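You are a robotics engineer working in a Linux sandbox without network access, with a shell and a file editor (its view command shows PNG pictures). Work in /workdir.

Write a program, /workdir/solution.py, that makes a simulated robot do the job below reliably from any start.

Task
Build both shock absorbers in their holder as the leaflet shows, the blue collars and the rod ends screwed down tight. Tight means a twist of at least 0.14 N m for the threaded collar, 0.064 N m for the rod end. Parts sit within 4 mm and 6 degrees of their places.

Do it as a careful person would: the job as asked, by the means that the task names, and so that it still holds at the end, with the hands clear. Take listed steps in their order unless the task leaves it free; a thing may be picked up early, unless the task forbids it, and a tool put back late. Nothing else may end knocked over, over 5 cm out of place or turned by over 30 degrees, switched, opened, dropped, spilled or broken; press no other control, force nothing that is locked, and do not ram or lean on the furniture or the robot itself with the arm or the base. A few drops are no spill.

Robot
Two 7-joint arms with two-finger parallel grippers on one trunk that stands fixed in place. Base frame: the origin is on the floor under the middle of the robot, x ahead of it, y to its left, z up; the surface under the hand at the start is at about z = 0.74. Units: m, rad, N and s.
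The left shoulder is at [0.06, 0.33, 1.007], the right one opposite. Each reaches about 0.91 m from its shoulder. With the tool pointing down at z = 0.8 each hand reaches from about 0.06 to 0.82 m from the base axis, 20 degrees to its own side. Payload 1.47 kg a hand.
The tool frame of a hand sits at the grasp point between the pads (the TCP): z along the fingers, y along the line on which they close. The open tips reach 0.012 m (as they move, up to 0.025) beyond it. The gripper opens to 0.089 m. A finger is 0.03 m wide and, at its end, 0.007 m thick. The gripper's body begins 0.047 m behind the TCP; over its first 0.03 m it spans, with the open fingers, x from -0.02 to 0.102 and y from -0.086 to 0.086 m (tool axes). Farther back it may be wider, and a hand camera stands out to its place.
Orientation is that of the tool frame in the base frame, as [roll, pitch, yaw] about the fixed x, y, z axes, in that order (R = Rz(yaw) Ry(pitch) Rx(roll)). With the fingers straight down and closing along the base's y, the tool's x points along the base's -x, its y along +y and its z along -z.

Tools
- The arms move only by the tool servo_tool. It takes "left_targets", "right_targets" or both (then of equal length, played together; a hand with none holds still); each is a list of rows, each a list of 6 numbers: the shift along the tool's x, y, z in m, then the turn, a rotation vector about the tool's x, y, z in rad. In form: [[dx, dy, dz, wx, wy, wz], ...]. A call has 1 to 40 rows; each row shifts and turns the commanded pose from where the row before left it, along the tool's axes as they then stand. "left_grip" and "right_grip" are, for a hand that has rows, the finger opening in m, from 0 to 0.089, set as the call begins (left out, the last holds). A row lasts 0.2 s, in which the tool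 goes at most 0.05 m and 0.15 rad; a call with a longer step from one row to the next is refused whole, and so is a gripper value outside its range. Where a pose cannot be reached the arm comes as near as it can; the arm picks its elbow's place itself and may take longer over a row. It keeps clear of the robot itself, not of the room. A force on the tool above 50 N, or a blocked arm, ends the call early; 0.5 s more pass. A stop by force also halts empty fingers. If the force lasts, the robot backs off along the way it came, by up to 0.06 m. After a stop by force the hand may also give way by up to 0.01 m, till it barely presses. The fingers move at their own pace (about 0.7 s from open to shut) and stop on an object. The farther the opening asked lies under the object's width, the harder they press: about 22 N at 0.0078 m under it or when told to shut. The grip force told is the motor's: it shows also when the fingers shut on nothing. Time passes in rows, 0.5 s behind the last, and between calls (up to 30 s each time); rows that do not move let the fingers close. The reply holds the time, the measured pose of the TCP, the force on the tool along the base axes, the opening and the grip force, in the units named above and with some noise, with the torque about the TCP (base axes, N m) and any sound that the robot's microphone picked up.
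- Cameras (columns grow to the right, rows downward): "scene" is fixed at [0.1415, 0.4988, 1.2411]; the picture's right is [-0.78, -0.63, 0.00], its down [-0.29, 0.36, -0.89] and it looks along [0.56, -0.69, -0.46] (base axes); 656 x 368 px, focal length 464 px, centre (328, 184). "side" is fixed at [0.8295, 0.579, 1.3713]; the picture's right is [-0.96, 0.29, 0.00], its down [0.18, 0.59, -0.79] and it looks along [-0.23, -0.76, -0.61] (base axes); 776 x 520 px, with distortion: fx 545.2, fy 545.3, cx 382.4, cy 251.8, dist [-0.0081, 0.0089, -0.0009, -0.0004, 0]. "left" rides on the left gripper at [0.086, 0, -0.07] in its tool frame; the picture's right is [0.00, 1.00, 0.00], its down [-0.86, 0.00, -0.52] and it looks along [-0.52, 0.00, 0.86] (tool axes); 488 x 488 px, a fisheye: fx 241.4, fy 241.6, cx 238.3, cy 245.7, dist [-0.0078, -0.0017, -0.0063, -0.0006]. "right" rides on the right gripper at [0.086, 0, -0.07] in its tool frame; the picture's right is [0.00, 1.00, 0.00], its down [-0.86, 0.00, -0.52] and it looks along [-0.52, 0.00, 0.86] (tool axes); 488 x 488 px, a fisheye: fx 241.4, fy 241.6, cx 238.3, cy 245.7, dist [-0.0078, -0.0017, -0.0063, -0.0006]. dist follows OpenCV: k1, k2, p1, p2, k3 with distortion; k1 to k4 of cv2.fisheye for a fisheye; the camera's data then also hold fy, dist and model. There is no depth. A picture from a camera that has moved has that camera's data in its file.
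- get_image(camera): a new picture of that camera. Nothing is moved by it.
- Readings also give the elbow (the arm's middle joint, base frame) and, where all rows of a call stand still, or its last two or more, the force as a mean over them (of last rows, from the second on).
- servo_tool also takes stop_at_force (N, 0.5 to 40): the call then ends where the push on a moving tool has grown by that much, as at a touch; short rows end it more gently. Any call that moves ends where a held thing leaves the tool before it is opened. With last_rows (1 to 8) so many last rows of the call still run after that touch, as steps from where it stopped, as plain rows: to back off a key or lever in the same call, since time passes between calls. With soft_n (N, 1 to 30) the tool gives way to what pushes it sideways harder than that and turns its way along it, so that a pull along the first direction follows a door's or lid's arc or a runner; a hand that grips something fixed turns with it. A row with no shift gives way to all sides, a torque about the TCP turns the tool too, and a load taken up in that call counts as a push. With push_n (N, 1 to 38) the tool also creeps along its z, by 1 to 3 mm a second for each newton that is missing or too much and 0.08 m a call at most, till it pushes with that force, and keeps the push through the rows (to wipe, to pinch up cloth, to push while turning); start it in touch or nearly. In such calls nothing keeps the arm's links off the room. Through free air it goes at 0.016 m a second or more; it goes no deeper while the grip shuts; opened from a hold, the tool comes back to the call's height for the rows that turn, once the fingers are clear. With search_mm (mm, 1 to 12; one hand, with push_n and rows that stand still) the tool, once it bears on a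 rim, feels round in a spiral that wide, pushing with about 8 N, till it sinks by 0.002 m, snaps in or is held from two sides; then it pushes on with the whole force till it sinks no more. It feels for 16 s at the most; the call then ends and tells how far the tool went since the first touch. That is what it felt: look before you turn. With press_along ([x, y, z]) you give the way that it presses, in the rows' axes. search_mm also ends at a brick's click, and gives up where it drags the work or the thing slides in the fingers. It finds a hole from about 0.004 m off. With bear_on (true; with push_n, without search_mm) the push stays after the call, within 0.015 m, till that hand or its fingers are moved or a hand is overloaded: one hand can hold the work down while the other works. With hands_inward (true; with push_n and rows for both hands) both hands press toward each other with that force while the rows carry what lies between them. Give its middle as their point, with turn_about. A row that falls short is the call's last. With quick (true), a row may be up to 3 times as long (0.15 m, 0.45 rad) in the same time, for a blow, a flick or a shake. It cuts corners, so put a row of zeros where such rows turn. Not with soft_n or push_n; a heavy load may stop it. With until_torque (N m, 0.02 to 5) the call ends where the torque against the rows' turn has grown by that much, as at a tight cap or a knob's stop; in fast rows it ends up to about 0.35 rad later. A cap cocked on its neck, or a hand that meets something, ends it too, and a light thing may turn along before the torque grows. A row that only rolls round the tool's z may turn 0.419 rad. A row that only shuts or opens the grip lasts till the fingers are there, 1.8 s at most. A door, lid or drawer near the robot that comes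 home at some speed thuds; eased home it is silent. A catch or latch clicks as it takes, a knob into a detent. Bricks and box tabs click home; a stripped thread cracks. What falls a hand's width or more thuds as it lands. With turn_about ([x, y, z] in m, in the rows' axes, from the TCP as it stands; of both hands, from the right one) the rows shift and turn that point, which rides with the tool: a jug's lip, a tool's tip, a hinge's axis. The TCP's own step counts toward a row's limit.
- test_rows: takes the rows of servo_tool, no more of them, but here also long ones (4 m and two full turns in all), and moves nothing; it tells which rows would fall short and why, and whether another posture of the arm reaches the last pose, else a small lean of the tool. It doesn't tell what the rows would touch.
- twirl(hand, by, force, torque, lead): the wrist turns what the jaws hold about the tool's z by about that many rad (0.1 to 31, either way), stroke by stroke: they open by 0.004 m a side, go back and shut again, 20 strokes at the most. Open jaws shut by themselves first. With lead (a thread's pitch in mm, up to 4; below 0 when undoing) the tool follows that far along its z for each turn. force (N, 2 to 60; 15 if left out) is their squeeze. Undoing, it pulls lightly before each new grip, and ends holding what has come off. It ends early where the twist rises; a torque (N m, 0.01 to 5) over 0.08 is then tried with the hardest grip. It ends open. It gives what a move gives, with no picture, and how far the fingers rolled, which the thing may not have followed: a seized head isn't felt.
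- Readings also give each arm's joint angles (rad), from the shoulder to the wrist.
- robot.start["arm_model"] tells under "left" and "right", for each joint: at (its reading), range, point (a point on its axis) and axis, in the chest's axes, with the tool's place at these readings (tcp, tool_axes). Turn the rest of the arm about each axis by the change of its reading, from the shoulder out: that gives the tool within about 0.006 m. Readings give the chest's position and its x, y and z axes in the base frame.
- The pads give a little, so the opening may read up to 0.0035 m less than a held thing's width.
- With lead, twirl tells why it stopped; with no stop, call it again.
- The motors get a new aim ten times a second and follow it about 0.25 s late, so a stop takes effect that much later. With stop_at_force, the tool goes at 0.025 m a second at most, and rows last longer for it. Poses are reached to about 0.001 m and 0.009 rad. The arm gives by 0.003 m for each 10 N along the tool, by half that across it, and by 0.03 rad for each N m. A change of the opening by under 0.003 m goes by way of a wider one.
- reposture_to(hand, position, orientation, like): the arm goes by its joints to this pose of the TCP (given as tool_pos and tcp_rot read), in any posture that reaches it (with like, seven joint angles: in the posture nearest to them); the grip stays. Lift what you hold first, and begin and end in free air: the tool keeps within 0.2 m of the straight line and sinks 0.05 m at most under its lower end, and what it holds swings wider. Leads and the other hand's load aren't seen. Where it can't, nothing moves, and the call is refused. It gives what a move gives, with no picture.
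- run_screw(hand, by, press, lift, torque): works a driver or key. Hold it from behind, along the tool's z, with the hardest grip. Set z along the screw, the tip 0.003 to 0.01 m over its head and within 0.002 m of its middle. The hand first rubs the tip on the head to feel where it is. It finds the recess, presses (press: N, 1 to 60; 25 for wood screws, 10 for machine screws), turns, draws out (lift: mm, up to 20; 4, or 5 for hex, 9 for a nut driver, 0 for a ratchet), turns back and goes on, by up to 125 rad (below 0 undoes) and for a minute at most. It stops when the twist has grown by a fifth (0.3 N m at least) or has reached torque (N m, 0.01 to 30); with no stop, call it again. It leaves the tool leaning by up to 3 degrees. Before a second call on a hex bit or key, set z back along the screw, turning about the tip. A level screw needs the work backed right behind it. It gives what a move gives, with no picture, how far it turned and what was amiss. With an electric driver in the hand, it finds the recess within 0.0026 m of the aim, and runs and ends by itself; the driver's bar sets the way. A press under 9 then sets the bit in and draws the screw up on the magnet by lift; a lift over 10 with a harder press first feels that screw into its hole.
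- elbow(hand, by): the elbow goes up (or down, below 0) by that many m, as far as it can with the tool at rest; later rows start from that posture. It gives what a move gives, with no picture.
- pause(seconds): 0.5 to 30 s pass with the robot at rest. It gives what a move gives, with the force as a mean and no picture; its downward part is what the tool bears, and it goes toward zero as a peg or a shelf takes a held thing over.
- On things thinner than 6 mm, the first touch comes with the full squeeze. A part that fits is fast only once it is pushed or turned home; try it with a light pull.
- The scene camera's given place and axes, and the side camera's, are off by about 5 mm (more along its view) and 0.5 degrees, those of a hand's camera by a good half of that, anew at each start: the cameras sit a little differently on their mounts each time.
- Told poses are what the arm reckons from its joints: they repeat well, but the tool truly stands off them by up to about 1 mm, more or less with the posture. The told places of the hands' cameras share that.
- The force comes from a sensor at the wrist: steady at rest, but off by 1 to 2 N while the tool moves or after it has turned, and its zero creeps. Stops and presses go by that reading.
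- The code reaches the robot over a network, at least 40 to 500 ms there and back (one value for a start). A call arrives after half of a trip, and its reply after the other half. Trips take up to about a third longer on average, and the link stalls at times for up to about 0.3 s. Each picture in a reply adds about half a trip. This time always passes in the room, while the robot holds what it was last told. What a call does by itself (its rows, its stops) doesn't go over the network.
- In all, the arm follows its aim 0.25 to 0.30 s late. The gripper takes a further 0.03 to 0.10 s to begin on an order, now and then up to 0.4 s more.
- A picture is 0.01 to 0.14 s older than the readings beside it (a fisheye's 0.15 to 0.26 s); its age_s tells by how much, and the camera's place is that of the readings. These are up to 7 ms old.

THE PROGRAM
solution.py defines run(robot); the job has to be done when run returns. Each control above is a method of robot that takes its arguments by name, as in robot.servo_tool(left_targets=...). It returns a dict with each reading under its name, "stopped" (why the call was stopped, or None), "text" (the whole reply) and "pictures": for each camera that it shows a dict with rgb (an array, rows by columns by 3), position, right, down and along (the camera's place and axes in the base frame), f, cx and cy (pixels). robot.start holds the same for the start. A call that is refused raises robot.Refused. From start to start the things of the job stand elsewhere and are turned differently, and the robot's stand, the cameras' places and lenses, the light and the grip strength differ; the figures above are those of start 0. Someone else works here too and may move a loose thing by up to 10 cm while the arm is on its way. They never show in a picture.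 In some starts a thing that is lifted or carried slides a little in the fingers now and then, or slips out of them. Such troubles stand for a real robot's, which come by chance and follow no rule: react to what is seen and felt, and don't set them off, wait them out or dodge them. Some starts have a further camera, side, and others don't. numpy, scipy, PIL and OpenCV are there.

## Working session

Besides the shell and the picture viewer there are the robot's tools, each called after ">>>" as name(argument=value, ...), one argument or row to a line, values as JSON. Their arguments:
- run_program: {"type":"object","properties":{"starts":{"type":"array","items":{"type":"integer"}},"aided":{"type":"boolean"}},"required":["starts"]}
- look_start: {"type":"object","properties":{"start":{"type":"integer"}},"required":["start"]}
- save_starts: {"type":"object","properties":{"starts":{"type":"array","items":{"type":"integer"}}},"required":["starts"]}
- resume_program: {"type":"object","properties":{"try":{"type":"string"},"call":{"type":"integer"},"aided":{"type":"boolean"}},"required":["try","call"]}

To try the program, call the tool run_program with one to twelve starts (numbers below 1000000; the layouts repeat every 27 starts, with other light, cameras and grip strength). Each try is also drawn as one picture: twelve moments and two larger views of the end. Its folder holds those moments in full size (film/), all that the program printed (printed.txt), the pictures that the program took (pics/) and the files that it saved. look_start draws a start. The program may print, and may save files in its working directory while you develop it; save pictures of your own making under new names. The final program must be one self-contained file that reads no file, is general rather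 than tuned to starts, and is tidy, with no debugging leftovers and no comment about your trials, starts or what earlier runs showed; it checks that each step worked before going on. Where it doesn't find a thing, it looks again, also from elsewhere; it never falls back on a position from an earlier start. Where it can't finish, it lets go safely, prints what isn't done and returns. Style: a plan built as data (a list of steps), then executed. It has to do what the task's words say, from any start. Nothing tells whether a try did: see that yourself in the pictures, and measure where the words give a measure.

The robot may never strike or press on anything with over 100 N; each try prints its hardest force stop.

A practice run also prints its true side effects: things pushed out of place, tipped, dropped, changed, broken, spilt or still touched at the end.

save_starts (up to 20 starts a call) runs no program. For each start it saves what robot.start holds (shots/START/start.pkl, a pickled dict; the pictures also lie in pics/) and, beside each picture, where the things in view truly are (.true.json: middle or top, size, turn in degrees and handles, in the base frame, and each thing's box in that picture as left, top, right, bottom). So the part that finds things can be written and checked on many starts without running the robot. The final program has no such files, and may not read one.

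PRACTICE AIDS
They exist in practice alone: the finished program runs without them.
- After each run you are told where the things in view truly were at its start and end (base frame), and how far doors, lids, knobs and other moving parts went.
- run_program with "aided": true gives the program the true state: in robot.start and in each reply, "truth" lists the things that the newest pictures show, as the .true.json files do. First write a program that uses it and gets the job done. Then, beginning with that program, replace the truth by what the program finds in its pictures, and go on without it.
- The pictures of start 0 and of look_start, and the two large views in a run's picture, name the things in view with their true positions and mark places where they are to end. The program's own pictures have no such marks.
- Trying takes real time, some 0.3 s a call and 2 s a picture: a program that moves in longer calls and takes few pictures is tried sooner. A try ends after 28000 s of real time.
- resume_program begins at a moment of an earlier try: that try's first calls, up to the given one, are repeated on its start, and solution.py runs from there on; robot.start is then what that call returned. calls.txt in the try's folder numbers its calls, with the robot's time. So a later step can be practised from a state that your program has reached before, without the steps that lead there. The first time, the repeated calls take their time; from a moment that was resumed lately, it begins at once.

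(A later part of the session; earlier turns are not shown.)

```bash
cd /workdir && cat src/a_head.py src/b_parts.py src/e_arm.py src/f_bench.py
```

```text
"""Builds two shock absorbers in their holder, in the order of the leaflet.

The hand cameras find the holder and the parts. A body is passed from one hand to the other
to stand it up; the other parts are gripped with the hand leaning, so that the rod passes
between the palm and the camera. Lengths are in metres unless multiplied by MM.
"""
from dataclasses import dataclass, field, replace
from functools import lru_cache
from itertools import islice, product
from operator import itemgetter

import cv2
import numpy as np
from scipy import ndimage
from scipy.optimize import least_squares
from scipy.spatial.distance import cdist
from scipy.spatial.transform import Rotation

MM = 0.001
DEG = np.pi / 180
X, Y, Z = np.eye(3)
TABLE = 0.74
HANDS = ("left", "right")
first = itemgetter(0)


class Trouble(Exception):
    """A step did not work out."""


# ---------------------------------------------------------------- geometry

def unit(vectors):
    return vectors / (np.linalg.norm(vectors, axis=-1, keepdims=True) + 1e-12)


def frame(position=(0, 0, 0), rotation=None):
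    """A pose as a 4x4 matrix."""
    pose = np.eye(4)
    pose[:3, 3] = position
    if rotation is not None:
        pose[:3, :3] = rotation
    return pose


def turn(vector):
    return Rotation.from_rotvec(vector).as_matrix()


def rotvec(rotation):
    return Rotation.from_matrix(rotation).as_rotvec()


def angle_between(a, b):
    return np.linalg.norm(rotvec(a[:3, :3].T @ b[:3, :3]))


def inverse(pose):
    return frame(-pose[:3, 3] @ pose[:3, :3], pose[:3, :3].T)


def apply(pose, points):
    return np.asarray(points) @ pose[:3, :3].T + pose[:3, 3]


def shifted(pose, by):
    return frame(by) @ pose


def at_least(pose, height):
    """The pose, raised if need be to a height over the table."""
    return shifted(pose, max(0.0, TABLE + height - pose[2, 3]) * Z)


def swung(pose, centre, vector):
    """The pose turned by a rotation vector about a point."""
    return frame(centre, turn(vector)) @ frame(-np.asarray(centre)) @ pose


def between(start, end, stride, sweep, least=1):
    """Evenly spaced poses after start up to end, at most stride (m) and sweep (rad) apart."""
    shift = end[:3, 3] - start[:3, 3]
    spin = rotvec(end[:3, :3] @ start[:3, :3].T)
    count = int(np.ceil(max(np.linalg.norm(shift) / stride, np.linalg.norm(spin) / sweep, least) - 1e-6))
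    return [frame(start[:3, 3] + shift * k / count, turn(spin * k / count) @ start[:3, :3])
            for k in range(1, count + 1)]


def heading(vector):
    return np.arctan2(vector[1], vector[0])


def level(angle):
    return np.stack([np.cos(angle), np.sin(angle), 0.0 * angle], -1)


def wrapped(angle, period=2 * np.pi):
    return (angle + period / 2) % period - period / 2


def apart(a, b):
    """Distance seen from above."""
    return np.hypot(a[0] - b[0], a[1] - b[1])


def attitude(azimuth, lean):
    """Tool axes with the camera toward the azimuth and the fingers leaning that way."""
    return turn(azimuth * Z) @ turn(-lean * Y) @ np.diag([1.0, -1.0, -1.0])


def tip_reach(opening):
    """How far the fingertips stand beyond the TCP; they swing on 55 mm links."""
    return np.sqrt(0.055 ** 2 - (opening / 2 - 0.009) ** 2) - 0.0298


# ---------------------------------------------------------------- the parts

@dataclass(frozen=True, eq=False)
class Drum:
    """A cylinder or prism of a part, in mm, and the tone in which it stands out in a picture."""
    tone: str
    radius: float
    foot: float
    top: float
    bore: float = 0.0
    flats: int = 0
    place: np.ndarray = field(default_factory=frame)


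@dataclass(frozen=True, eq=False)
class Kind:
    """A sort of part, with its origin in the middle of its foot and z along its axis.

    lies are its poses at rest on the table, the usual one first.
    width is what the fingers span, between narrowest and widest; grip_at is the height of their tips over the foot.
    entry and seat are the foot's heights over the table where it meets the shock and where it rests.
    face is what to fit in a close look, if not the drums.
    """
    name: str
    tone: str
    drums: tuple
    lies: tuple
    face: tuple
    width: float
    narrowest: float
    widest: float
    height: float
    grip_at: float
    entry: float
    seat: float

    def spans(self, in_tool):
        """The least and the most that the fingers may span when they hold the part in this pose."""
        end_to_end = abs(in_tool[1, 2]) > 0.9
        return (0.7 * self.height, self.height + 3 * MM) if end_to_end else (self.narrowest, self.widest)


def kind_in_mm(name, drums, lies, face=None, **sizes):
    tone = next(drum.tone for drum in drums if drum.tone)
    return Kind(name, tone, drums, lies, face or drums, **{key: size * MM for key, size in sizes.items()})


def lying(axis_height, middle, slant=0):
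    return frame(axis_height * MM * Z, turn(-slant * DEG * Y) @ np.array([Z, -Y, X]).T) @ frame(-middle * MM * Z)


UPRIGHT = frame()
CAP = Drum("blue", 13.9, 13, 25)
TUBE = Drum("glossy", 12, 25, 78.5)
NUT = Drum("blue", 7, 81, 88.2, flats=6)
NUT_FACE = Drum("blue", 7, 88.1, 88.2, flats=6)
ROD = Drum("glossy", 2.9, 88.2, 133)
ROD_TIP = Drum("bright", 2.2, 133, 134)
CUP_UNDERSIDE = [Drum("glossy", 16.8, 7.9, 8), Drum("glossy", 11.7, 12.9, 13, bore=4.2)]
BODY_EYE = Drum("", 7, -4, 4, place=frame(7 * MM * Z, turn(90 * DEG * Y)))
BALL_EYE = Drum("black", 9, -4, 4, place=frame(24 * MM * Z, turn(90 * DEG * Y)))

BODY = kind_in_mm("shock body", [BODY_EYE, CAP, TUBE, NUT, ROD, ROD_TIP],
                  [lying(22, 19), lying(13.5, 19), lying(13.5, 19, 12), lying(24, 19, -6)],
                  width=24, narrowest=21, widest=29, height=134, grip_at=55, entry=20, seat=5)
COLLAR = kind_in_mm("threaded collar", [Drum("blue", 16.7, 0, 9, bore=12.8)], [UPRIGHT, lying(17, 4.5)],
                    [Drum("blue", 16.8, 8.9, 9, bore=12.1)],
                    width=34, narrowest=30, widest=36.5, height=9, grip_at=1, entry=86, seat=35.5)
SPACER = kind_in_mm("preload spacer", [Drum("metal", 16.7, 0, 8, bore=12.5)], [UPRIGHT, lying(16.5, 4)],
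                    [Drum("glossy", 16.8, 7.9, 8, bore=12.7)],
                    width=33, narrowest=29, widest=36, height=8, grip_at=1, entry=86, seat=40.3)
BUMP = kind_in_mm("bump stop", [Drum("", 2.8, 0, 0), Drum("yellow", 7.9, 0, 12), Drum("", 2.8, 12, 12)],
                  [UPRIGHT, lying(7.6, 6)],
                  width=15.3, narrowest=13.3, widest=18, height=12, grip_at=1.5, entry=139, seat=93)
SPRING = kind_in_mm("coil spring", [Drum("red", 15.3, 0, 75, bore=13.1)], [UPRIGHT, lying(15.3, 37)],
                    width=31, narrowest=27, widest=34, height=75, grip_at=48, entry=86, seat=48.3)
CUP = kind_in_mm("spring cup", [Drum("", 12, 0, 5), Drum("dark", 16.5, 5, 13)], [UPRIGHT, lying(16.5, 9)],
                 [Drum("glossy", 16.8, 12.9, 13, bore=3.4)],
                 width=33, narrowest=29, widest=36, height=13, grip_at=5.5, entry=139, seat=118.3)
ROD_END = kind_in_mm("rod end", [Drum("black", 6.3, 0, 16), BALL_EYE],
                     [UPRIGHT, lying(6.3, 16, -8), lying(8, 16, 6) @ frame(rotation=turn(90 * DEG * Z))],
                     width=12.6, narrowest=5.5, widest=21, height=33, grip_at=6, entry=139, seat=138)

PLATE = np.array([60, 160, 4]) * MM
REST = np.array([64, 38, 3]) * MM
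ON_REST = lying(22, 53)
REST_POSTS = [(x, y, 24 if abs(y) > 10 else 10) for x in (-22, 22) for y in range(-15, 16, 6)]
SOCKET = Drum("", 18, 0, 28)
SOCKET_OFFSET = 42 * MM
LEAFLET_HALF, LEAFLET_SLOPE = 0.21, turn(30 * DEG * Y) @ Z


# ---------------------------------------------------------------- the hand's shape

SEEN_BOXES = 9
LINK_RADIUS, ELBOW_BULGE, WRIST_BULGE = 0.055, 0.075, 0.02


def hand_boxes(opening):
    """Boxes (x, y and z spans, tool axes) that cover the hand; its camera sees the first ones."""
    half, tip = opening / 2, tip_reach(opening)
    finger = [((-0.015, 0.015), (half, half + 0.007), (tip - 0.012, tip)),
              ((-0.015, 0.015), (half, half + 0.014), (tip - 0.040, tip - 0.012)),
              ((-0.014, 0.014), (half, half + 0.022), (-0.047, tip - 0.040)),
              ((-0.007, 0.007), (half + 0.02, 0.057 + 0.66 * half), (-0.07, tip - 0.052))]
    mirrored = [(x, (-y[1], -y[0]), z) for x, y, z in finger]
    return finger + mirrored + [((-0.024, 0.031), (-0.053, 0.053), (-0.082, -0.047)),
                                ((-0.038, 0.038), (-0.055, 0.055), (-0.200, -0.082)),
                                ((-0.056, -0.03), (-0.018, 0.018), (-0.122, -0.082)),
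                                ((0.072, 0.112), (-0.016, 0.016), (-0.100, -0.064))]


def box_points(box, spacing):
    """Points on the faces of a box."""
    axes = [np.linspace(low, high, int(np.ceil((high - low) / spacing)) + 1) for low, high in box]
    grid = np.stack(np.meshgrid(*axes, indexing="ij"), -1)
    face = np.ones(grid.shape[:3], bool)
    face[1:-1, 1:-1, 1:-1] = False
    return grid[face]


@lru_cache(maxsize=None)
def hand_points(opening_mm):
    boxes = hand_boxes(opening_mm * MM)
    return np.concatenate([box_points(box, 0.005 if box[2][1] > 0 else 0.012) for box in boxes])


# ---------------------------------------------------------------- the arms

LEVERS = np.array([0.7, 0.7, 0.5, 0.5, 0.3, 0.3, 0.12])
SEARCH_PATTERN = np.vstack([np.zeros(3), CIRCLE[::8], CIRCLE[4::8], 3 ** 0.5 * CIRCLE[2::4]])


class Chain:
    """Kinematics of one arm."""

    def __init__(self, start, hand):
        model = start["arm_model"][hand]
        chest = frame(start["chest position"], np.transpose(start["chest axes"]))
        self.home = np.array(model["at"])
        self.low, self.high = np.array(model["range"]).T
        self.points = apply(chest, model["point"])
        self.axes = unit(np.array(model["axis"]) @ chest[:3, :3].T)
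        self.tool = chest @ frame(model["tcp"], Rotation.from_matrix(np.transpose(model["tool_axes"])).as_matrix())
        self.cross = np.cross(np.eye(3), self.axes[:, None])
        self.shoulder = self.points[0]

    def forward(self, joints):
        """The tool's pose and each joint's point and axis."""
        change = (joints - self.home)[:, None, None]
        turns = np.eye(3) + np.sin(change) * self.cross + (1 - np.cos(change)) * self.cross @ self.cross
        rotation, shift = np.eye(3), np.zeros(3)
        points, axes = np.empty((7, 3)), np.empty((7, 3))
        for i in range(7):
            points[i], axes[i] = rotation @ self.points[i] + shift, rotation @ self.axes[i]
            rotation = rotation @ turns[i]
            shift = points[i] - rotation @ self.points[i]
        return frame(shift, rotation) @ self.tool, points, axes

    def follow(self, joints, goal, rounds=8, shoulder_turn=None):
        """The joints that reach the goal by the least change, or else with the first one as given; or None."""
        for i in range(rounds):
            pose, points, axes = self.forward(joints)
            error = np.r_[goal[:3, 3] - pose[:3, 3], 0.3 * rotvec(goal[:3, :3] @ pose[:3, :3].T)]
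            slopes = np.r_[np.cross(axes, pose[:3, 3] - points).T, 0.3 * axes.T]
            wish = np.zeros(7)
            if shoulder_turn is not None and i < 0.7 * rounds:
                wish[0] = 1.6 * (shoulder_turn - joints[0])
            step = wish + slopes.T @ np.linalg.solve(slopes @ slopes.T + 1e-4 * np.eye(6), error - slopes @ wish)
            if np.linalg.norm(error) < 0.3 * MM and np.abs(step).max() < 0.01:
                return joints
            joints = np.clip(joints + step / max(1, np.abs(step).max() / 0.4), self.low + 0.08, self.high - 0.08)
        return None

    def posture(self, goal):
        """Joints for the goal with the elbow up and tucked in and the wrist well bent, or None."""
        wrist = apply(goal, -0.247 * Z) - self.shoulder
        if not 0.25 < np.linalg.norm(wrist) < 0.725:
            return None
        side, sense = np.sign(self.shoulder[1]), np.sign(self.axes[0, 2])
        tuck = side * np.clip(0.15 + side * heading(wrist), 0, 0.18) * ramp(np.hypot(*wrist[:2]), 0.36, 0.48)
        joints = np.array([sense * heading(wrist), 0.2, 0, 1.6, 0, 1.2, 0])
        pose, _, axes = self.forward(joints)
        roll = np.arctan2(np.cross(pose[:3, 1], goal[:3, 1]) @ axes[6], pose[:3, 1] @ goal[:3, 1])
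        joints[6] = np.clip(roll, -2.9, 2.9)
        joints = self.follow(joints, goal, rounds=40, shoulder_turn=joints[0] - sense * tuck)
        if joints is None or not 0.5 < joints[3] < 2.7 or joints[5] < 0.3 or abs(joints[4]) > 1.9:
            return None
        return joints if abs(joints[6]) < 2.85 else None

    def track(self, joints, way):
        """The joints along straight lines through the poses, as the arm follows them, or None."""
        course, start = [joints], self.forward(joints)[0]
        for end in way:
            for pose in between(start, end, 0.03, 0.15):
                course.append(self.follow(course[-1], pose))
                if course[-1] is None:
                    return None
            start = end
        return course

    def sweep(self, start, end):
        """Joints at even steps from one posture to another."""
        return np.linspace(start, end, int(np.abs((end - start) * LEVERS).max() / 0.025) + 3)[1:]


class Link:
    """Calls to the robot, and its latest readings."""

    def __init__(self, robot):
        self.robot = robot
        self.readings = dict(robot.start)

    def __call__(self, control, **arguments):
        try:
            reply = getattr(self.robot, control)(**arguments)
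        except self.robot.Refused as refusal:
            raise Trouble(f"{control} was refused: {refusal}") from refusal
        self.readings.update(reply)
        return reply


class Arm:
    """One arm with its gripper and camera.

    aim is the pose that it was last told to take; held is the part in its fingers, posed in tool axes.
    """

    def __init__(self, link, hand):
        self.link, self.hand = link, hand
        self.side = 1 if hand == "left" else -1
        self.chain = Chain(link.readings, hand)
        self.aim = self.pose
        self.mount = np.zeros(6)
        self.balance = 150 / np.percentile(link.readings["pictures"][hand]["rgb"], 85, axis=(0, 1))
        self.held = None
        self.parking = frame([0.38, 0.36 * self.side, 1.02], attitude(0.0, 0.0))
        self.perch = frame([0.47, 0.2 * self.side, 1.06], attitude(0.0, 0.0))

    def reading(self, name):
        return np.array(self.link.readings[f"{self.hand}_{name}"], float)

    @property
    def pose(self):
        return frame(self.reading("tool_pos"), Rotation.from_euler("xyz", self.reading("tcp_rot")).as_matrix())

    @property
    def joints(self):
        return self.reading("joint angles")

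    @property
    def opening(self):
        return float(self.reading("gripper_width"))

    @property
    def force(self):
        return self.reading("wrist_force")

    def torque(self, about):
        return self.reading("wrist_torque") + np.cross(self.pose[:3, 3] - about, self.force)
< truncated lines 376-439 >
...ip=opening, rest=1)

    def release(self):
        self.held = None
        self.grip(self.opening + 12 * MM)

    @property
    def load(self):
        """The pose of the held part."""
        return self.pose @ self.held.pose

    def nudges(self, axis, spacing):
        """Brings the held part over an axis and then, time after time, over points around it."""
        foot = (self.load + self.aim @ self.held.pose)[:3, 3] / 2
        start = shifted(self.aim, np.r_[(axis - foot)[:2], 0])
        for nudge in spacing * SEARCH_PATTERN:
            self.move(at_least(self.aim, start[2, 3] - TABLE), shifted(start, nudge), stride=5 * MM)
            yield axis + nudge

    def rise(self, height):
        if self.aim[2, 3] < TABLE + height - 2 * MM:
            self.move(at_least(self.aim, height))

    def swing(self, goal, joints=None, splits=3):
        """Goes to the goal by the joints, ending in its usual posture. A wide swing is made in halves."""
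        joints = self.chain.posture(goal) if joints is None else joints
        angles = Rotation.from_matrix(goal[:3, :3]).as_euler("xyz")
        try:
            stopped = self.link("reposture_to", hand=self.hand, position=goal[:3, 3].tolist(),
                                orientation=angles.tolist(), like=joints.tolist())["stopped"]
        except Trouble:
            if not splits:
                raise
            halfway = (self.joints + joints) / 2
            self.swing(self.chain.forward(halfway)[0], halfway, splits - 1)
            self.swing(goal, joints, splits - 1)
            return
        self.aim = self.pose if stopped else goal
        self.check_hold()
        if stopped:
            raise Trouble(f"the {self.hand} arm was stopped: {stopped}")

    def twirl(self, angle, pitch, torque):
        """Screws on what is between the fingers. Returns whether the twist rose to the torque."""
        stopped = self.link("twirl", hand=self.hand, by=angle, lead=pitch / MM, torque=torque)["stopped"]
        self.aim = self.pose
        return "torque asked for" in (stopped or "")

    def look(self):
        picture = self.link("get_image", camera=self.hand)["pictures"][self.hand]
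        return View(picture, self.pose, self.mount, self.balance, self.opening)


# ---------------------------------------------------------------- what stands where

KINDS = (BODY, SPRING, COLLAR, SPACER, BUMP, CUP, ROD_END)
ALL_ROUND = np.arange(-180, 180, 5) * DEG
WALL_Y, OTHER_KIT_Y = -0.44, 0.39
JAW_PLAY = 13 * MM
GOOD_MERIT = 2.8


@dataclass(eq=False)
class Shock:
    """A socket of the holder, the parts in place there, the arm that came last and where it saw the rod."""
    foot: np.ndarray
    parts: list = field(default_factory=list)
    fitter: Arm = None
    rod: np.ndarray = None

    def at(self, height, yaw=0.0):
        return frame(self.foot + height * Z, turn(yaw * Z))


def posts_of(drums, pose):
    """Upright cylinders (x, y, top, radius) that cover the drums."""
    posts = []
    for drum in drums:
        place = pose @ drum.place
        slant = np.hypot(*place[:2, 2])
        heights = np.linspace(drum.foot, drum.top, 2 + int(slant * (drum.top - drum.foot) / 8))
        posts += [[*(point + slant * drum.radius * MM * Z), drum.radius * MM]
                  for point in apply(place, heights[:, None] * MM * Z)]
    return posts


def footprint(posts, margin):
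    """The cells of the table that lie under the posts or within a margin of them."""
    mask = np.zeros(CELLS.shape[:2], np.uint8)
    for *point, radius in posts:
        cv2.circle(mask, np.int32(np.rint((point - CELLS[0, 0])[1::-1] / CELL)), round((radius + margin) / CELL), 1, -1)
    return mask > 0


def grasp(kind, azimuth, lean):
    """The tool's pose on a part, with the lowest corners of the pads just past its axis."""
    ahead = min(15 * MM, 1.2 * MM / np.tan(lean + 1e-6) + 3 * MM * (kind.height > 0.05))
    axes = attitude(azimuth, lean)
    return frame(kind.grip_at * Z - ahead * level(azimuth) - axes @ [-0.015, 0, tip_reach(kind.width)], axes)


def cap_grasp(lean):
    """The tool's pose on the cap of a lying body, short of its rest."""
    axes = attitude(0.0, lean)
    corner = np.array([25, 0, -9.5 + 6 * np.sin(lean)]) * MM
    return inverse(lying(0, 0)) @ frame(corner - axes @ [0.015, 0, tip_reach(2 * CAP.radius * MM)], axes)


def end_over_end(kind):
    return frame(kind.height * Z, turn(np.pi * X))


def side_grasps(thing):
    """The grasps on a part that lies on its side, leaning so far that it can be stood up."""
    kind, grasps = thing.kind, []
    for lean in np.array([53, 60]) * DEG:
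        axes = attitude(heading(-thing.lie[2]), lean)
        under_axis = min(kind.width / 2 - 1.5 * MM, 0.027 * np.cos(lean)) / np.cos(lean)
        along = max(kind.grip_at, min(MM + (0.03 - under_axis) * np.sin(lean), kind.height - 8 * MM))
        grasps.append(frame(along * Z - axes @ [0.015 - under_axis, 0, tip_reach(kind.width)], axes))
    return grasps + [end_over_end(kind) @ one for one in grasps if kind not in (CUP, ROD_END)]


def top_grasps(thing):
    """The grasps on a part that lies on its side, in which it can only be laid down elsewhere."""
    prone = replace(thing.kind, grip_at=max(MM, thing.kind.width / 2 - 9 * MM))
    return [inverse(thing.lie) @ grasp(prone, azimuth, lean * DEG) for azimuth in (0, np.pi) for lean in (0, 20, 40)]


def end_grasps(thing):
    """Like top_grasps, but from end to end."""
    prone = replace(thing.kind, width=thing.kind.height, grip_at=2 * MM)
    return [inverse(thing.lie) @ frame(aside * thing.kind.width * Y) @ grasp(prone, azimuth * DEG, lean * DEG)
            for azimuth in (90, -90) for lean, aside in ((0, -0.3), (0, 0.3), (20, 0), (40, 0), (55, 0))]


def working_grasps(thing):
    """The grasps in which a part can go on from the table to its shock."""
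    kind = thing.as_gripped
    if kind is BODY:
        return [cap_grasp(lean * DEG) for lean in (0, 8, 16, 30)]
    if kind is ROD_END:
        return [grasp(kind, azimuth * DEG, 0.0) for azimuth in (90, -90) if thing.upright]
    return [grasp(kind, azimuth, 40 * DEG) for azimuth in ALL_ROUND if thing.upright]


def carrying_grasps(thing):
    """The grasps in which an upright part can be moved about on the table."""
    grasps = [grasp(thing.as_gripped, azimuth, lean * DEG) for lean in (0, 20, 40, 52) for azimuth in ALL_ROUND]
    if thing.kind is ROD_END:
        grasps += [shifted(one, 0.019 * Z) for one in grasps[:len(ALL_ROUND)]]
    return grasps


def jaw_opening(kind, grasps=working_grasps):
    return JAW_PLAY + (kind.height if grasps is end_grasps else max(2 * drum.radius * MM for drum in kind.drums))


class Bench:
    """The work place: the holder, the loose parts and whatever else the hands must keep off."""

    def __init__(self, holder, leaflet, leaflet_half=LEAFLET_HALF):
        self.holder, self.leaflet, self.leaflet_half = holder, leaflet, leaflet_half
        self.shocks = {hand: Shock(np.r_[apply(holder, side * SOCKET_OFFSET * Y)[:2], TABLE])
                       for hand, side in zip(HANDS, (1, -1))}
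        self.things = []
        self.clutter = []
        self.plates = [(holder, PLATE)]
        self.x, self.y, _ = np.moveaxis(apply(inverse(holder), CELLS), 2, 0)

    def loose(self, kind):
        return [thing for thing in self.things if thing.kind is kind]

    def off_leaflet(self, points, margin=0.0):
        """How far points lie before the leaflet, or beside it by more than a margin."""
        local = apply(inverse(self.leaflet), points)
        return np.maximum(local @ np.cross(LEAFLET_SLOPE, Y), np.abs(local[..., 1]) - self.leaflet_half - margin)

    def ground(self, point):
        """The place under a point: on the table, on the holder's plate or on that of a rest."""
        heights = [size[2] for pose, size in self.plates if (np.abs(apply(inverse(pose), point)) < size / 2)[:2].all()]
        return np.array([*point[:2], TABLE + max(heights, default=0)])

    def ledges(self, ground):
        """Posts for those plates that rise above the ground."""
        return [[*point, 5 * MM] for pose, size in self.plates if TABLE + size[2] > ground + MM
                for point in apply(pose, box_points([*np.outer(size[:2] / 2 - 5 * MM, (-1, 1)), size[[2, 2]]], 0.01))]

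    def may_lean(self, thing):
        """Whether a part has strayed so near to something that it may not be level."""
        posts = np.vstack([self.posts([thing]), *self.ledges(TABLE)])
        return thing.strayed and (apart(posts.T, thing.middle) - posts[:, 3]).min() < thing.kind.width / 2 + 2 * MM

    def posts(self, without=(), finished=False):
        """Cylinders that cover everything on the table, now or with both shocks finished."""
        posts = list(self.clutter)
        for thing in self.things:
            posts += posts_of(thing.kind.drums, thing.pose) if thing not in without else []
        for shock in self.shocks.values():
            posts += posts_of([SOCKET], shock.at(0))
            for kind in KINDS if finished else shock.parts:
                posts += posts_of(kind.drums, shock.at(kind.seat))
        return np.array(posts)

    def posts_around(self, shock):
        posts = self.posts()
        return posts[apart(posts.T, shock.foot) > MM]

    def find(self, views, layers, kind, count, anywhere):
        """Notes the best parts of a kind that the views show where nothing else is known to be.

        How a bump stop rests shows only in a close look.
        """
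        zone = (self.y > WALL_Y) & (np.abs(self.x) < 0.35) & ~footprint(self.posts(), 3 * MM)
        zone &= (self.off_leaflet(CELLS, 0.01) > 0) & (self.y < OTHER_KIT_Y + 0.06 * anywhere)
        found, wanted, toppled = [], len(self.things) + count, anywhere and kind is not BUMP
        for spot in map(self.ground, likely_spots(layers[kind.tone] * zone, kind, 3 * count)):
            clear = [view for view in views if self.off_leaflet(np.linspace(spot, view.eye)).min() > 0]
            found.append(identify(clear, kind, spot) if toppled else locate(clear, kind, kind.lies[0], spot))
        for thing in sorted(found, key=lambda thing: -thing.score):
            new = all(apart(thing.middle, other.middle) > 0.9 * kind.width for other in self.loose(kind))
            if new and len(self.things) < wanted and convinces(views, thing):
                self.things.append(replace(thing, strayed=anywhere))

    def note_clutter(self, layers):
        """Notes the bodies' rests, and all that stands out from the table and is not a part."""
        odd = np.max([layer for tone, layer in layers.items() if tone != "plate"], 0) > 0.6
        odd &= (np.abs(self.x) > PLATE[0] / 2 + 0.01) | (np.abs(self.y) > PLATE[1] / 2 + 0.01)
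        odd &= (self.y > WALL_Y + 0.02) & (self.off_leaflet(CELLS, 0.04) > 0)
        blobs, _ = ndimage.label(ndimage.binary_opening(odd, iterations=2))
        odd = (blobs > 0) & ~np.isin(blobs, blobs[footprint(self.posts(), 0)])
        self.clutter = [[*(cell + 0.02 * Z), 4 * MM] for cell in CELLS[::3, ::3][odd[::3, ::3]]]
        for body in self.loose(BODY):
            rest = body.pose @ inverse(ON_REST)
            self.plates.append((rest, REST))
            self.clutter += [[*point, 3.5 * MM] for point in apply(rest, MM * np.array(REST_POSTS))]

    def room(self, arm, joints, opening, posts):
        """The least gap between an arm with its hand and the posts, the leaflet or the wall."""
        pose, points, axes = arm.chain.forward(joints)
        spine = [points[3] - ELBOW_BULGE * axes[3], points[4] - WRIST_BULGE * axes[5],
                 points[5] + WRIST_BULGE * axes[5], points[6], apply(pose, -0.2 * Z)]
        links = np.linspace(spine[:-1], spine[1:], 5).reshape(-1, 3)
        gaps = []
        for balls, radius in ((apply(pose, hand_points(round(opening / MM))), 0.0), (links, LINK_RADIUS)):
            off_wall = apply(inverse(self.holder), balls)[:, 1] - WALL_Y - 0.006
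            near = posts[cdist(posts[:, :2], balls[::-9, :2]).min(1) < posts[:, 3] + 0.05 + 2 * radius]
            low = balls[balls[:, 2] < near[:, 2].max(initial=0) + radius + 0.03]
            off_posts = np.maximum(cdist(low[:, :2], near[:, :2]) - near[:, 3], low[:, 2:] - near[:, 2])
            gaps.append(min(off_posts.min(initial=1), off_wall.min(), self.off_leaflet(balls, MM).min()) - radius)
        return min(gaps)

    def merit(self, arm, pose, opening, posts):
        """How well an arm can come down to a pose and work there; 0 if it can't."""
        low = arm.chain.posture(pose)
        high = None if low is None else arm.chain.posture(at_least(pose, 0.185))
        room = 0 if high is None else min(self.room(arm, low, opening, posts), self.room(arm, high, opening, posts[:0]))
        if room < 1.5 * MM or arm.side * pose[1, 3] < -0.25:
            return 0.0
        return 2 * min(room / 0.012, 1) ** 0.5 + min(low[5], high[5], 0.6) + 0.5 * min(high[3], 1.4)

    def best_pose(self, arms, poses, opening, posts):
        """The arm and the pose with the most merit, or None. Of many poses, every third is tried first."""
        best = [0.0]
        for some in (poses[::3], poses[1::3] + poses[2::3]) if len(poses) > 9 else [poses]:
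            options = [(self.merit(arm, pose, opening, posts), arm, pose) for arm in arms for pose in some]
            best = max([best, *options], key=first)
            if best[0] > GOOD_MERIT:
                break
        return best[1:] or None

    def best_grip(self, arms, thing, grasps=working_grasps, finished=False, without=()):
        posts = np.vstack([self.posts([thing, *without], finished), *self.ledges(self.ground(thing.middle)[2])])
        poses = [thing.pose @ one for one in grasps(thing)]
        return self.best_pose(arms, poses, jaw_opening(thing.kind, grasps), posts)

    def crowds_holder(self, thing):
        """Whether a part stands where the hands have to work on the shocks."""
        reach = {SPRING: 0.13, ROD_END: 0.06}.get(thing.kind, 0.0)
        return any(apart(thing.middle, shock.foot) < reach for shock in self.shocks.values())

    def free_spots(self, held, near):
        """Open places for a held part on the table before the holder, the roomy and near ones first."""
        spots = apply(self.holder, list(product(np.arange(-0.26, -0.07, 0.02), np.arange(-0.28, 0.29, 0.02), [0])))
        spots[:, 2], kind = TABLE, held.kind
        posts = np.vstack([self.posts(), [*near[:2], TABLE, 0.01],
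                           *[[*pose[:3, 3], REST[0] / 2] for pose, _ in self.plates],
                           *[[*thing.pose[:3, 3], kind.height] for thing in self.things if not thing.upright]])
        room = (cdist(spots[:, :2], posts[:, :2]) - posts[:, 3] - 0.3 * (posts[:, 2] - TABLE)).min(1)
        order = np.argsort(0.03 * apart(spots.T, near) - np.minimum(room, 0.045 + 0.5 * kind.height))
        return spots[order][room[order] > (0.022 if held.lie is UPRIGHT else 0.01 + kind.height / 2)]
```

```bash
cd /workdir && cat src/g_job.py
```

```text
# ---------------------------------------------------------------- getting about and looking

SURVEY = [(-0.17, 0.22, 0.18, -70, 20), (0.0, 0.25, 0.18, 40, 25), (0.10, 0.22, 0.19, 0, 28),
          (0.05, 0.08, 0.16, -30, 25), (-0.03, 0.04, 0.13, -110, 20), (-0.08, 0.03, 0.13, 50, 15),
          (-0.15, 0.06, 0.16, -80, 38), (-0.19, 0.15, 0.19, 100, 20)]
FIRST_LOOKS = [(0.52, 0.15), (0.60, 0.05), (0.60, 0.28)]


class Worker:
    """Moves the hands about the bench, keeps track of the parts and picks them up."""

    def __init__(self, robot):
        link = Link(robot)
        self.arms = [Arm(link, hand) for hand in HANDS]
        self.bench = None
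        self.rounds = 0

    def other(self, arm):
        return self.arms[arm is self.arms[0]]

    def route(self, arm, joints, goal, width):
        """The least heights from which and to which an arm can swing on its way to the goal, or None."""
        chain, bench = arm.chain, self.bench
        hang = arm.held.kind.grip_at + 5 * MM if arm.held else 0.0
        posts = np.vstack([bench.posts(), [0, 0, TABLE, 2]]) + [0, 0, hang + 0.012, 0.012]
        heights = hang + np.array([0.06, 0.09, 0.12, 0.15, 0.19, 0.23, 0.28])
        rises = {height: chain.track(joints, [at_least(chain.forward(joints)[0], height)]) for height in heights}
        ends = {height: chain.posture(at_least(goal, height)) for height in heights}
        gap = min(0.0, bench.room(arm, joints, width, posts[:0]) - 4 * MM)
        for up, down in sorted(product(heights, heights), key=np.linalg.norm):
            descent = ends[down] is not None and rises[up] and chain.track(ends[down], [goal])
            if descent and all(bench.room(arm, one[-1], width, posts[:0]) > gap for one in (rises[up], descent)):
                if all(bench.room(arm, one, width, posts) > gap for one in chain.sweep(rises[up][-1], ends[down])):
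                    return up, down
        return None

    def travel(self, arm, goal, opening=None):
        """Goes up, swings across and comes down to the goal; if need be, by way of the arm's perch."""
        width = max(arm.opening, opening or 0)
        for stop in (goal, arm.perch, goal):
            heights = self.route(arm, arm.joints, stop, width)
            if heights:
                arm.rise(heights[0])
                arm.swing(at_least(stop, heights[1]))
            if heights and stop is goal:
                if opening is not None or arm.aim[2, 3] > goal[2, 3] + 2 * MM:
                    arm.move(goal, grip=opening)
                return
        raise Trouble(f"the {arm.hand} hand has no clear way")

    def park(self, arm):
        if not arm.parked:
            self.travel(arm, arm.parking)

    def visit(self, arm, goal, opening=None):
        self.park(self.other(arm))
        self.travel(arm, goal, opening)

    def tour(self, arm):
        """Takes views in which a hand overlooks its half of the bench and the holder; in each round from elsewhere."""
        posts, views = self.bench.posts(finished=self.rounds > 0), []
        origin = shifted(self.bench.holder, 0.025 * SEARCH_PATTERN[self.rounds % 7])
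        for x, y, height, azimuth, lean in SURVEY:
            for rise in (0.0, 0.04, 0.08):
                pose = origin @ frame([x, y * arm.side, height + rise], attitude(azimuth * arm.side * DEG, lean * DEG))
                joints = arm.chain.posture(pose)
                if joints is not None and self.bench.room(arm, joints, arm.opening, posts) > 0.015:
                    self.visit(arm, pose, 0.0 if arm.opening > 0.01 and not arm.held else None)
                    views.append(arm.look())
                    break
        return views

    def find_holder(self):
        """Parks the arms by way of their perches, which draws the elbows in, and looks for the holder."""
        for arm in self.arms:
            arm.swing(arm.perch)
            arm.swing(arm.parking)
            arm.grip(0.0)
        for (x, y), arm in product(FIRST_LOOKS, self.arms[::-1]):
            arm.swing(frame([x, y * arm.side, 1.01], attitude(0.0, 25 * DEG)))
            holder = find_holder(arm.look())
            if holder is not None:
                return holder
            arm.swing(arm.parking)
        raise Trouble("the holder was not found")

    def survey(self):
        """Finds the holder, the leaflet, the parts and the clutter, and calibrates the hand cameras.

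        Until the leaflet is found, it is taken to be nearer and wider than it is.
        """
        holder = self.find_holder()
        self.bench = Bench(holder, holder @ frame(0.135 * X), LEAFLET_HALF + 0.1)
        seen = {arm: self.tour(arm) for arm in self.arms[::-1]}
        views = sum(seen.values(), [])
        holder = calibrate(seen, holder)
        self.bench = Bench(holder, find_leaflet(views, holder))
        layers = top_view(views, 0.01)
        for kind in KINDS:
            self.bench.find(views, layers, kind, 2, anywhere=False)
        self.bench.note_clutter(layers)

    def missing(self):
        """The kinds of which a part is neither on the table, nor in a hand, nor built in."""
        known = [thing.kind for thing in self.bench.things + [arm.held for arm in self.arms if arm.held]]
        known += [kind for shock in self.bench.shocks.values() for kind in shock.parts]
        return [kind for kind in KINDS if known.count(kind) < 2]

    def search(self):
        """Looks for missing parts with the hand that worked last, then with the other one."""
        views = []
        for arm in sorted(self.arms, key=lambda arm: arm.parked):
            if self.missing():
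                self.rounds += 1
                views += self.tour(arm)
                layers = top_view(views, 0.01)
                for kind in self.missing():
                    self.bench.find(views, layers, kind, 1, anywhere=True)

    def lose(self, thing, why):
        """Forgets where a part is, so that it will be searched for."""
        self.bench.things.remove(thing)
        raise Trouble(f"the {thing.kind.name} {why}")

    def sight(self, arm, thing):
        """Looks at a part anew. Returns whether it is where it was thought to be."""
        kind, before, inverted, views = thing.kind, thing.pose, thing.inverted, [arm.look()]
        spot = (before @ inverse(thing.lie))[:3, 3]
        if kind is BUMP and thing.strayed and thing.upright:
            seen = identify(views, kind, spot)
            if seen.score > SURE and not seen.upright:
                thing.pose, thing.lie = seen.pose, seen.lie
                raise Trouble(f"the {kind.name} lies on its side")
        if thing.round_from_above:
            doubt = freedom([4 * MM * X, 4 * MM * Y])
            share, pose = fit(views, drums_outline(kind.face), before, doubt)
            if kind is CUP and thing.strayed:
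                under_share, under_pose = fit(views, drums_outline(CUP_UNDERSIDE), before, doubt)
                thing.inverted = under_share > max(0.55, 0.85 * share)
                share, pose = (1.0, under_pose) if thing.inverted else (share, pose)
            if share > 0.6:
                thing.pose = pose
                return apart(pose[:3, 3], before[:3, 3]) < 5 * MM and thing.inverted == inverted
        seen = locate(views, kind, thing.lie, spot)
        unmoved = apart(seen.middle, thing.middle) < 5 * MM
        toppled = not thing.upright and kind is not BODY
        if seen.score < 0.85 * SURE or toppled and apart(seen.middle, thing.middle) > 8 * MM:
            self.lose(thing, "is no longer where it was")
        if toppled:
            return True
        if kind is ROD_END and thing.strayed and identify(views, kind, spot).score > seen.score + 0.07:
            self.lose(thing, "has fallen over")
        spin = rotvec(seen.pose[:3, :3] @ before[:3, :3].T)[2]
        spin = spin if kind is BODY else 0.0 if thing.round_from_above else wrapped(spin, np.pi) / 2
        thing.pose = shifted(swung(before, thing.middle, spin * Z), seen.middle - thing.middle)
        return unmoved and abs(spin) < 20 * DEG

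    def reach_for(self, thing, arms, grasps):
        """Brings open fingers round a part, after a close look. Returns the arm and by how much it stopped short."""
        opening = jaw_opening(thing.kind, grasps)
        for _ in range(4):
            choice = self.bench.best_grip(arms, thing, grasps)
            if choice is None:
                raise Trouble(f"there is no room to grip the {thing.kind.name}")
            arm, pose = choice
            hold = inverse(thing.pose) @ pose
            top = max(post[2] for post in posts_of(thing.kind.drums, thing.pose))
            depth = top - apply(pose, hand_points(round(opening / MM)))[:, 2].min()
            self.visit(arm, shifted(pose, (depth + 0.022) * Z), opening)
            if self.sight(arm, thing):
                pose = thing.pose @ hold
                arm.move(shifted(pose, (depth + 0.008) * Z))
                arm.glide(pose, stride=4 * MM, stop_at_force=4)
                return arm, arm.pose[2, 3] - pose[2, 3]
        return self.lose(thing, "does not keep still")

    def pick(self, thing, arms, grasps):
        """Picks a part up from the table. Returns the arm that holds it."""
        kind = thing.kind
        arm, short = self.reach_for(thing, arms, grasps)
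        if short > 5.5 * MM:
            if thing.round_from_above:
                tips = apply(arm.pose, [[0, side * (arm.opening / 2 + 4 * MM), 0.02] for side in (1, -1)])
                self.bench.clutter += [[*tip, 3 * MM] for tip in tips]
            self.lose(thing, "has something beside it that stops the fingers")
        arm.grip(0.0)
        least, most = kind.spans(inverse(arm.pose) @ thing.pose)
        if not least < arm.opening < most:
            arm.grip(jaw_opening(kind, grasps))
            self.lose(thing, "was missed by the fingers")
        self.bench.things.remove(thing)
        arm.held = replace(thing, pose=inverse(arm.pose) @ thing.pose)
        arm.held.pose[1, 3] -= arm.held.middle[1]
        if grasps is side_grasps and arm.held.pose[2, 2] > 0:
            arm.held.pose = arm.held.pose @ end_over_end(kind)
        if grasps is side_grasps:
            arm.held.lie = UPRIGHT
        if grasps is working_grasps and short > kind.height / 4:
            raise Trouble(f"the fingers hold the {kind.name} too high up")
        return arm

    def put(self, arm, pose):
        """Lowers the held part toward a pose of the tool until it rests, and lets go."""
        self.visit(arm, shifted(pose, 0.025 * Z))
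        arm.feel(-0.031 * Z, 3, stride=2 * MM)
        arm.release()

    def set_down(self, arm):
        """Puts the held part on a free spot from which it can go on. Returns it."""
        bench, held, kind = self.bench, arm.held, arm.held.kind
        fitters = self.fitters(kind, *bench.shocks.values())
        grasps = working_grasps if held.lie is UPRIGHT else side_grasps
        for spot in bench.free_spots(held, arm.pose[:3, 3])[:60]:
            if bench.crowds_holder(Thing(kind, frame(spot))):
                continue
            poses = [frame(spot, turn(yaw * Z)) @ held.lie @ inverse(held.pose) for yaw in ALL_ROUND]
            choice = bench.best_pose([arm], poses, min(arm.opening + JAW_PLAY, 0.089), bench.posts())
            thing = choice and replace(held, pose=choice[1] @ held.pose)
            if thing and bench.best_grip(fitters, thing, grasps, finished=True):
                self.put(*choice)
                bench.things.append(thing)
                return thing
        raise Trouble(f"there is no free spot for the {kind.name}")

    def lay_back(self, arm):
        """Lays a body that is held by its cap on the rest at that arm's side, where it will be searched for."""
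        rest = max((pose for pose, size in self.bench.plates if size is REST), key=lambda pose: arm.side * pose[1, 3])
        self.put(arm, rest @ ON_REST @ inverse(arm.held.pose))

    def fitters(self, kind, *shocks):
        """The arms that reach all these shocks with a part."""
        hold = working_grasps(Thing(kind, UPRIGHT))[0]

        def reaches(arm, shock):
            lows = [shock.at(kind.seat, yaw) @ hold for yaw in ALL_ROUND[::3]]
            return any(all(arm.chain.posture(pose) is not None for pose in (low, at_least(low, 0.22))) for low in lows)
        return [arm for arm in self.arms if all(reaches(arm, shock) for shock in shocks)]

    def way_to_move(self, thing, without=()):
        """The best sort of grasp for carrying for which there is room round a part, or None."""
        sorts = [carrying_grasps] if thing.upright else [side_grasps, top_grasps, end_grasps]
        for sort in sorts if thing.kind is not BODY else ():
            if self.bench.best_grip(self.arms, thing, sort, without=without):
                return sort
        return None

    def move_into_the_open(self, thing):
        return self.set_down(self.pick(thing, self.arms, self.way_to_move(thing)))

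    def nearest(self, kind, shock):
        """The loose part of a kind that lies farthest to the shock's side."""
        self.search()
        if not self.bench.loose(kind):
            raise Trouble(f"no {kind.name} was found")
        return max(self.bench.loose(kind), key=lambda thing: thing.middle @ (shock.foot - self.bench.holder[:3, 3]))

    def blockers(self, thing, arms):
        """The fewest neighbours without which a part could be gripped; none if they are not to blame."""
        def free(without):
            return self.bench.best_grip(arms, thing, without=without) or self.way_to_move(thing, without)

        def distance(one):
            return apart(one.middle, thing.pose[:3, 3])

        around = {one for one in self.bench.things if one is not thing and distance(one) < 0.16}
        if not free(around):
            return []
        for one in sorted(around, key=distance, reverse=True):
            if free(around - {one}):
                around.remove(one)
        return sorted(around, key=distance)

    def free_up(self, thing, arms):
        """Moves a part, or those that shut it in, until it can be gripped for its shock. Returns the part."""
        for _ in range(5):
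            ready = self.bench.best_grip(arms, thing)
            if (self.bench.may_lean(thing) or not ready) and self.way_to_move(thing):
                thing = self.move_into_the_open(thing)
                continue
            blocker = None if ready else next(filter(self.way_to_move, self.blockers(thing, arms)), None)
            if blocker is None:
                break
            self.move_into_the_open(blocker)
        return thing

    def fetch(self, kind, shock, arms):
        """Picks up the part that lies on a shock's side. Returns the arm that holds it."""
        return self.pick(self.free_up(self.nearest(kind, shock), arms), arms, working_grasps)

    def awkward(self, thing):
        """Whether a part crowds the holder or would be shut in by the shocks, and can be moved now."""
        bench = self.bench
        behind = bench.holder[0, 3] - 0.05 < thing.middle[0] and apart(thing.middle, bench.holder[:3, 3]) < 0.25
        shut_in = behind and not bench.best_grip(self.fitters(thing.kind, *bench.shocks.values()), thing, finished=True)
        return (shut_in or bench.crowds_holder(thing)) and self.way_to_move(thing)

    def make_room(self):
        self.search()
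        for thing in 2 * self.bench.things:
            if thing.kind is not BODY and thing in self.bench.things and self.awkward(thing):
                self.move_into_the_open(thing)

    def recover(self):
        """Lifts the hands clear after a mishap and puts a held part back on the table."""
        for arm in self.arms:
            if not arm.held and arm.reading("finger_force") > 5:
                arm.release()
            if arm.pose[2, 3] < TABLE + 0.19:
                arm.glide(at_least(arm.aim, 0.2), stride=0.01)
        for arm in self.arms:
            if arm.held and arm.held.kind is not BODY:
                self.set_down(arm)
            elif arm.held and arm.opening > (CAP.radius + TUBE.radius) * MM:
                self.lay_back(arm)

    def clear_hands(self):
        """Lowers whatever is still held until it rests, lets go and takes the hands away."""
        for arm in self.arms:
            if arm.held:
                arm.feel((TABLE - arm.pose[2, 3]) * Z, 4, stride=4 * MM)
                arm.release()
        for arm in self.arms if self.bench else ():
            self.park(arm)
```

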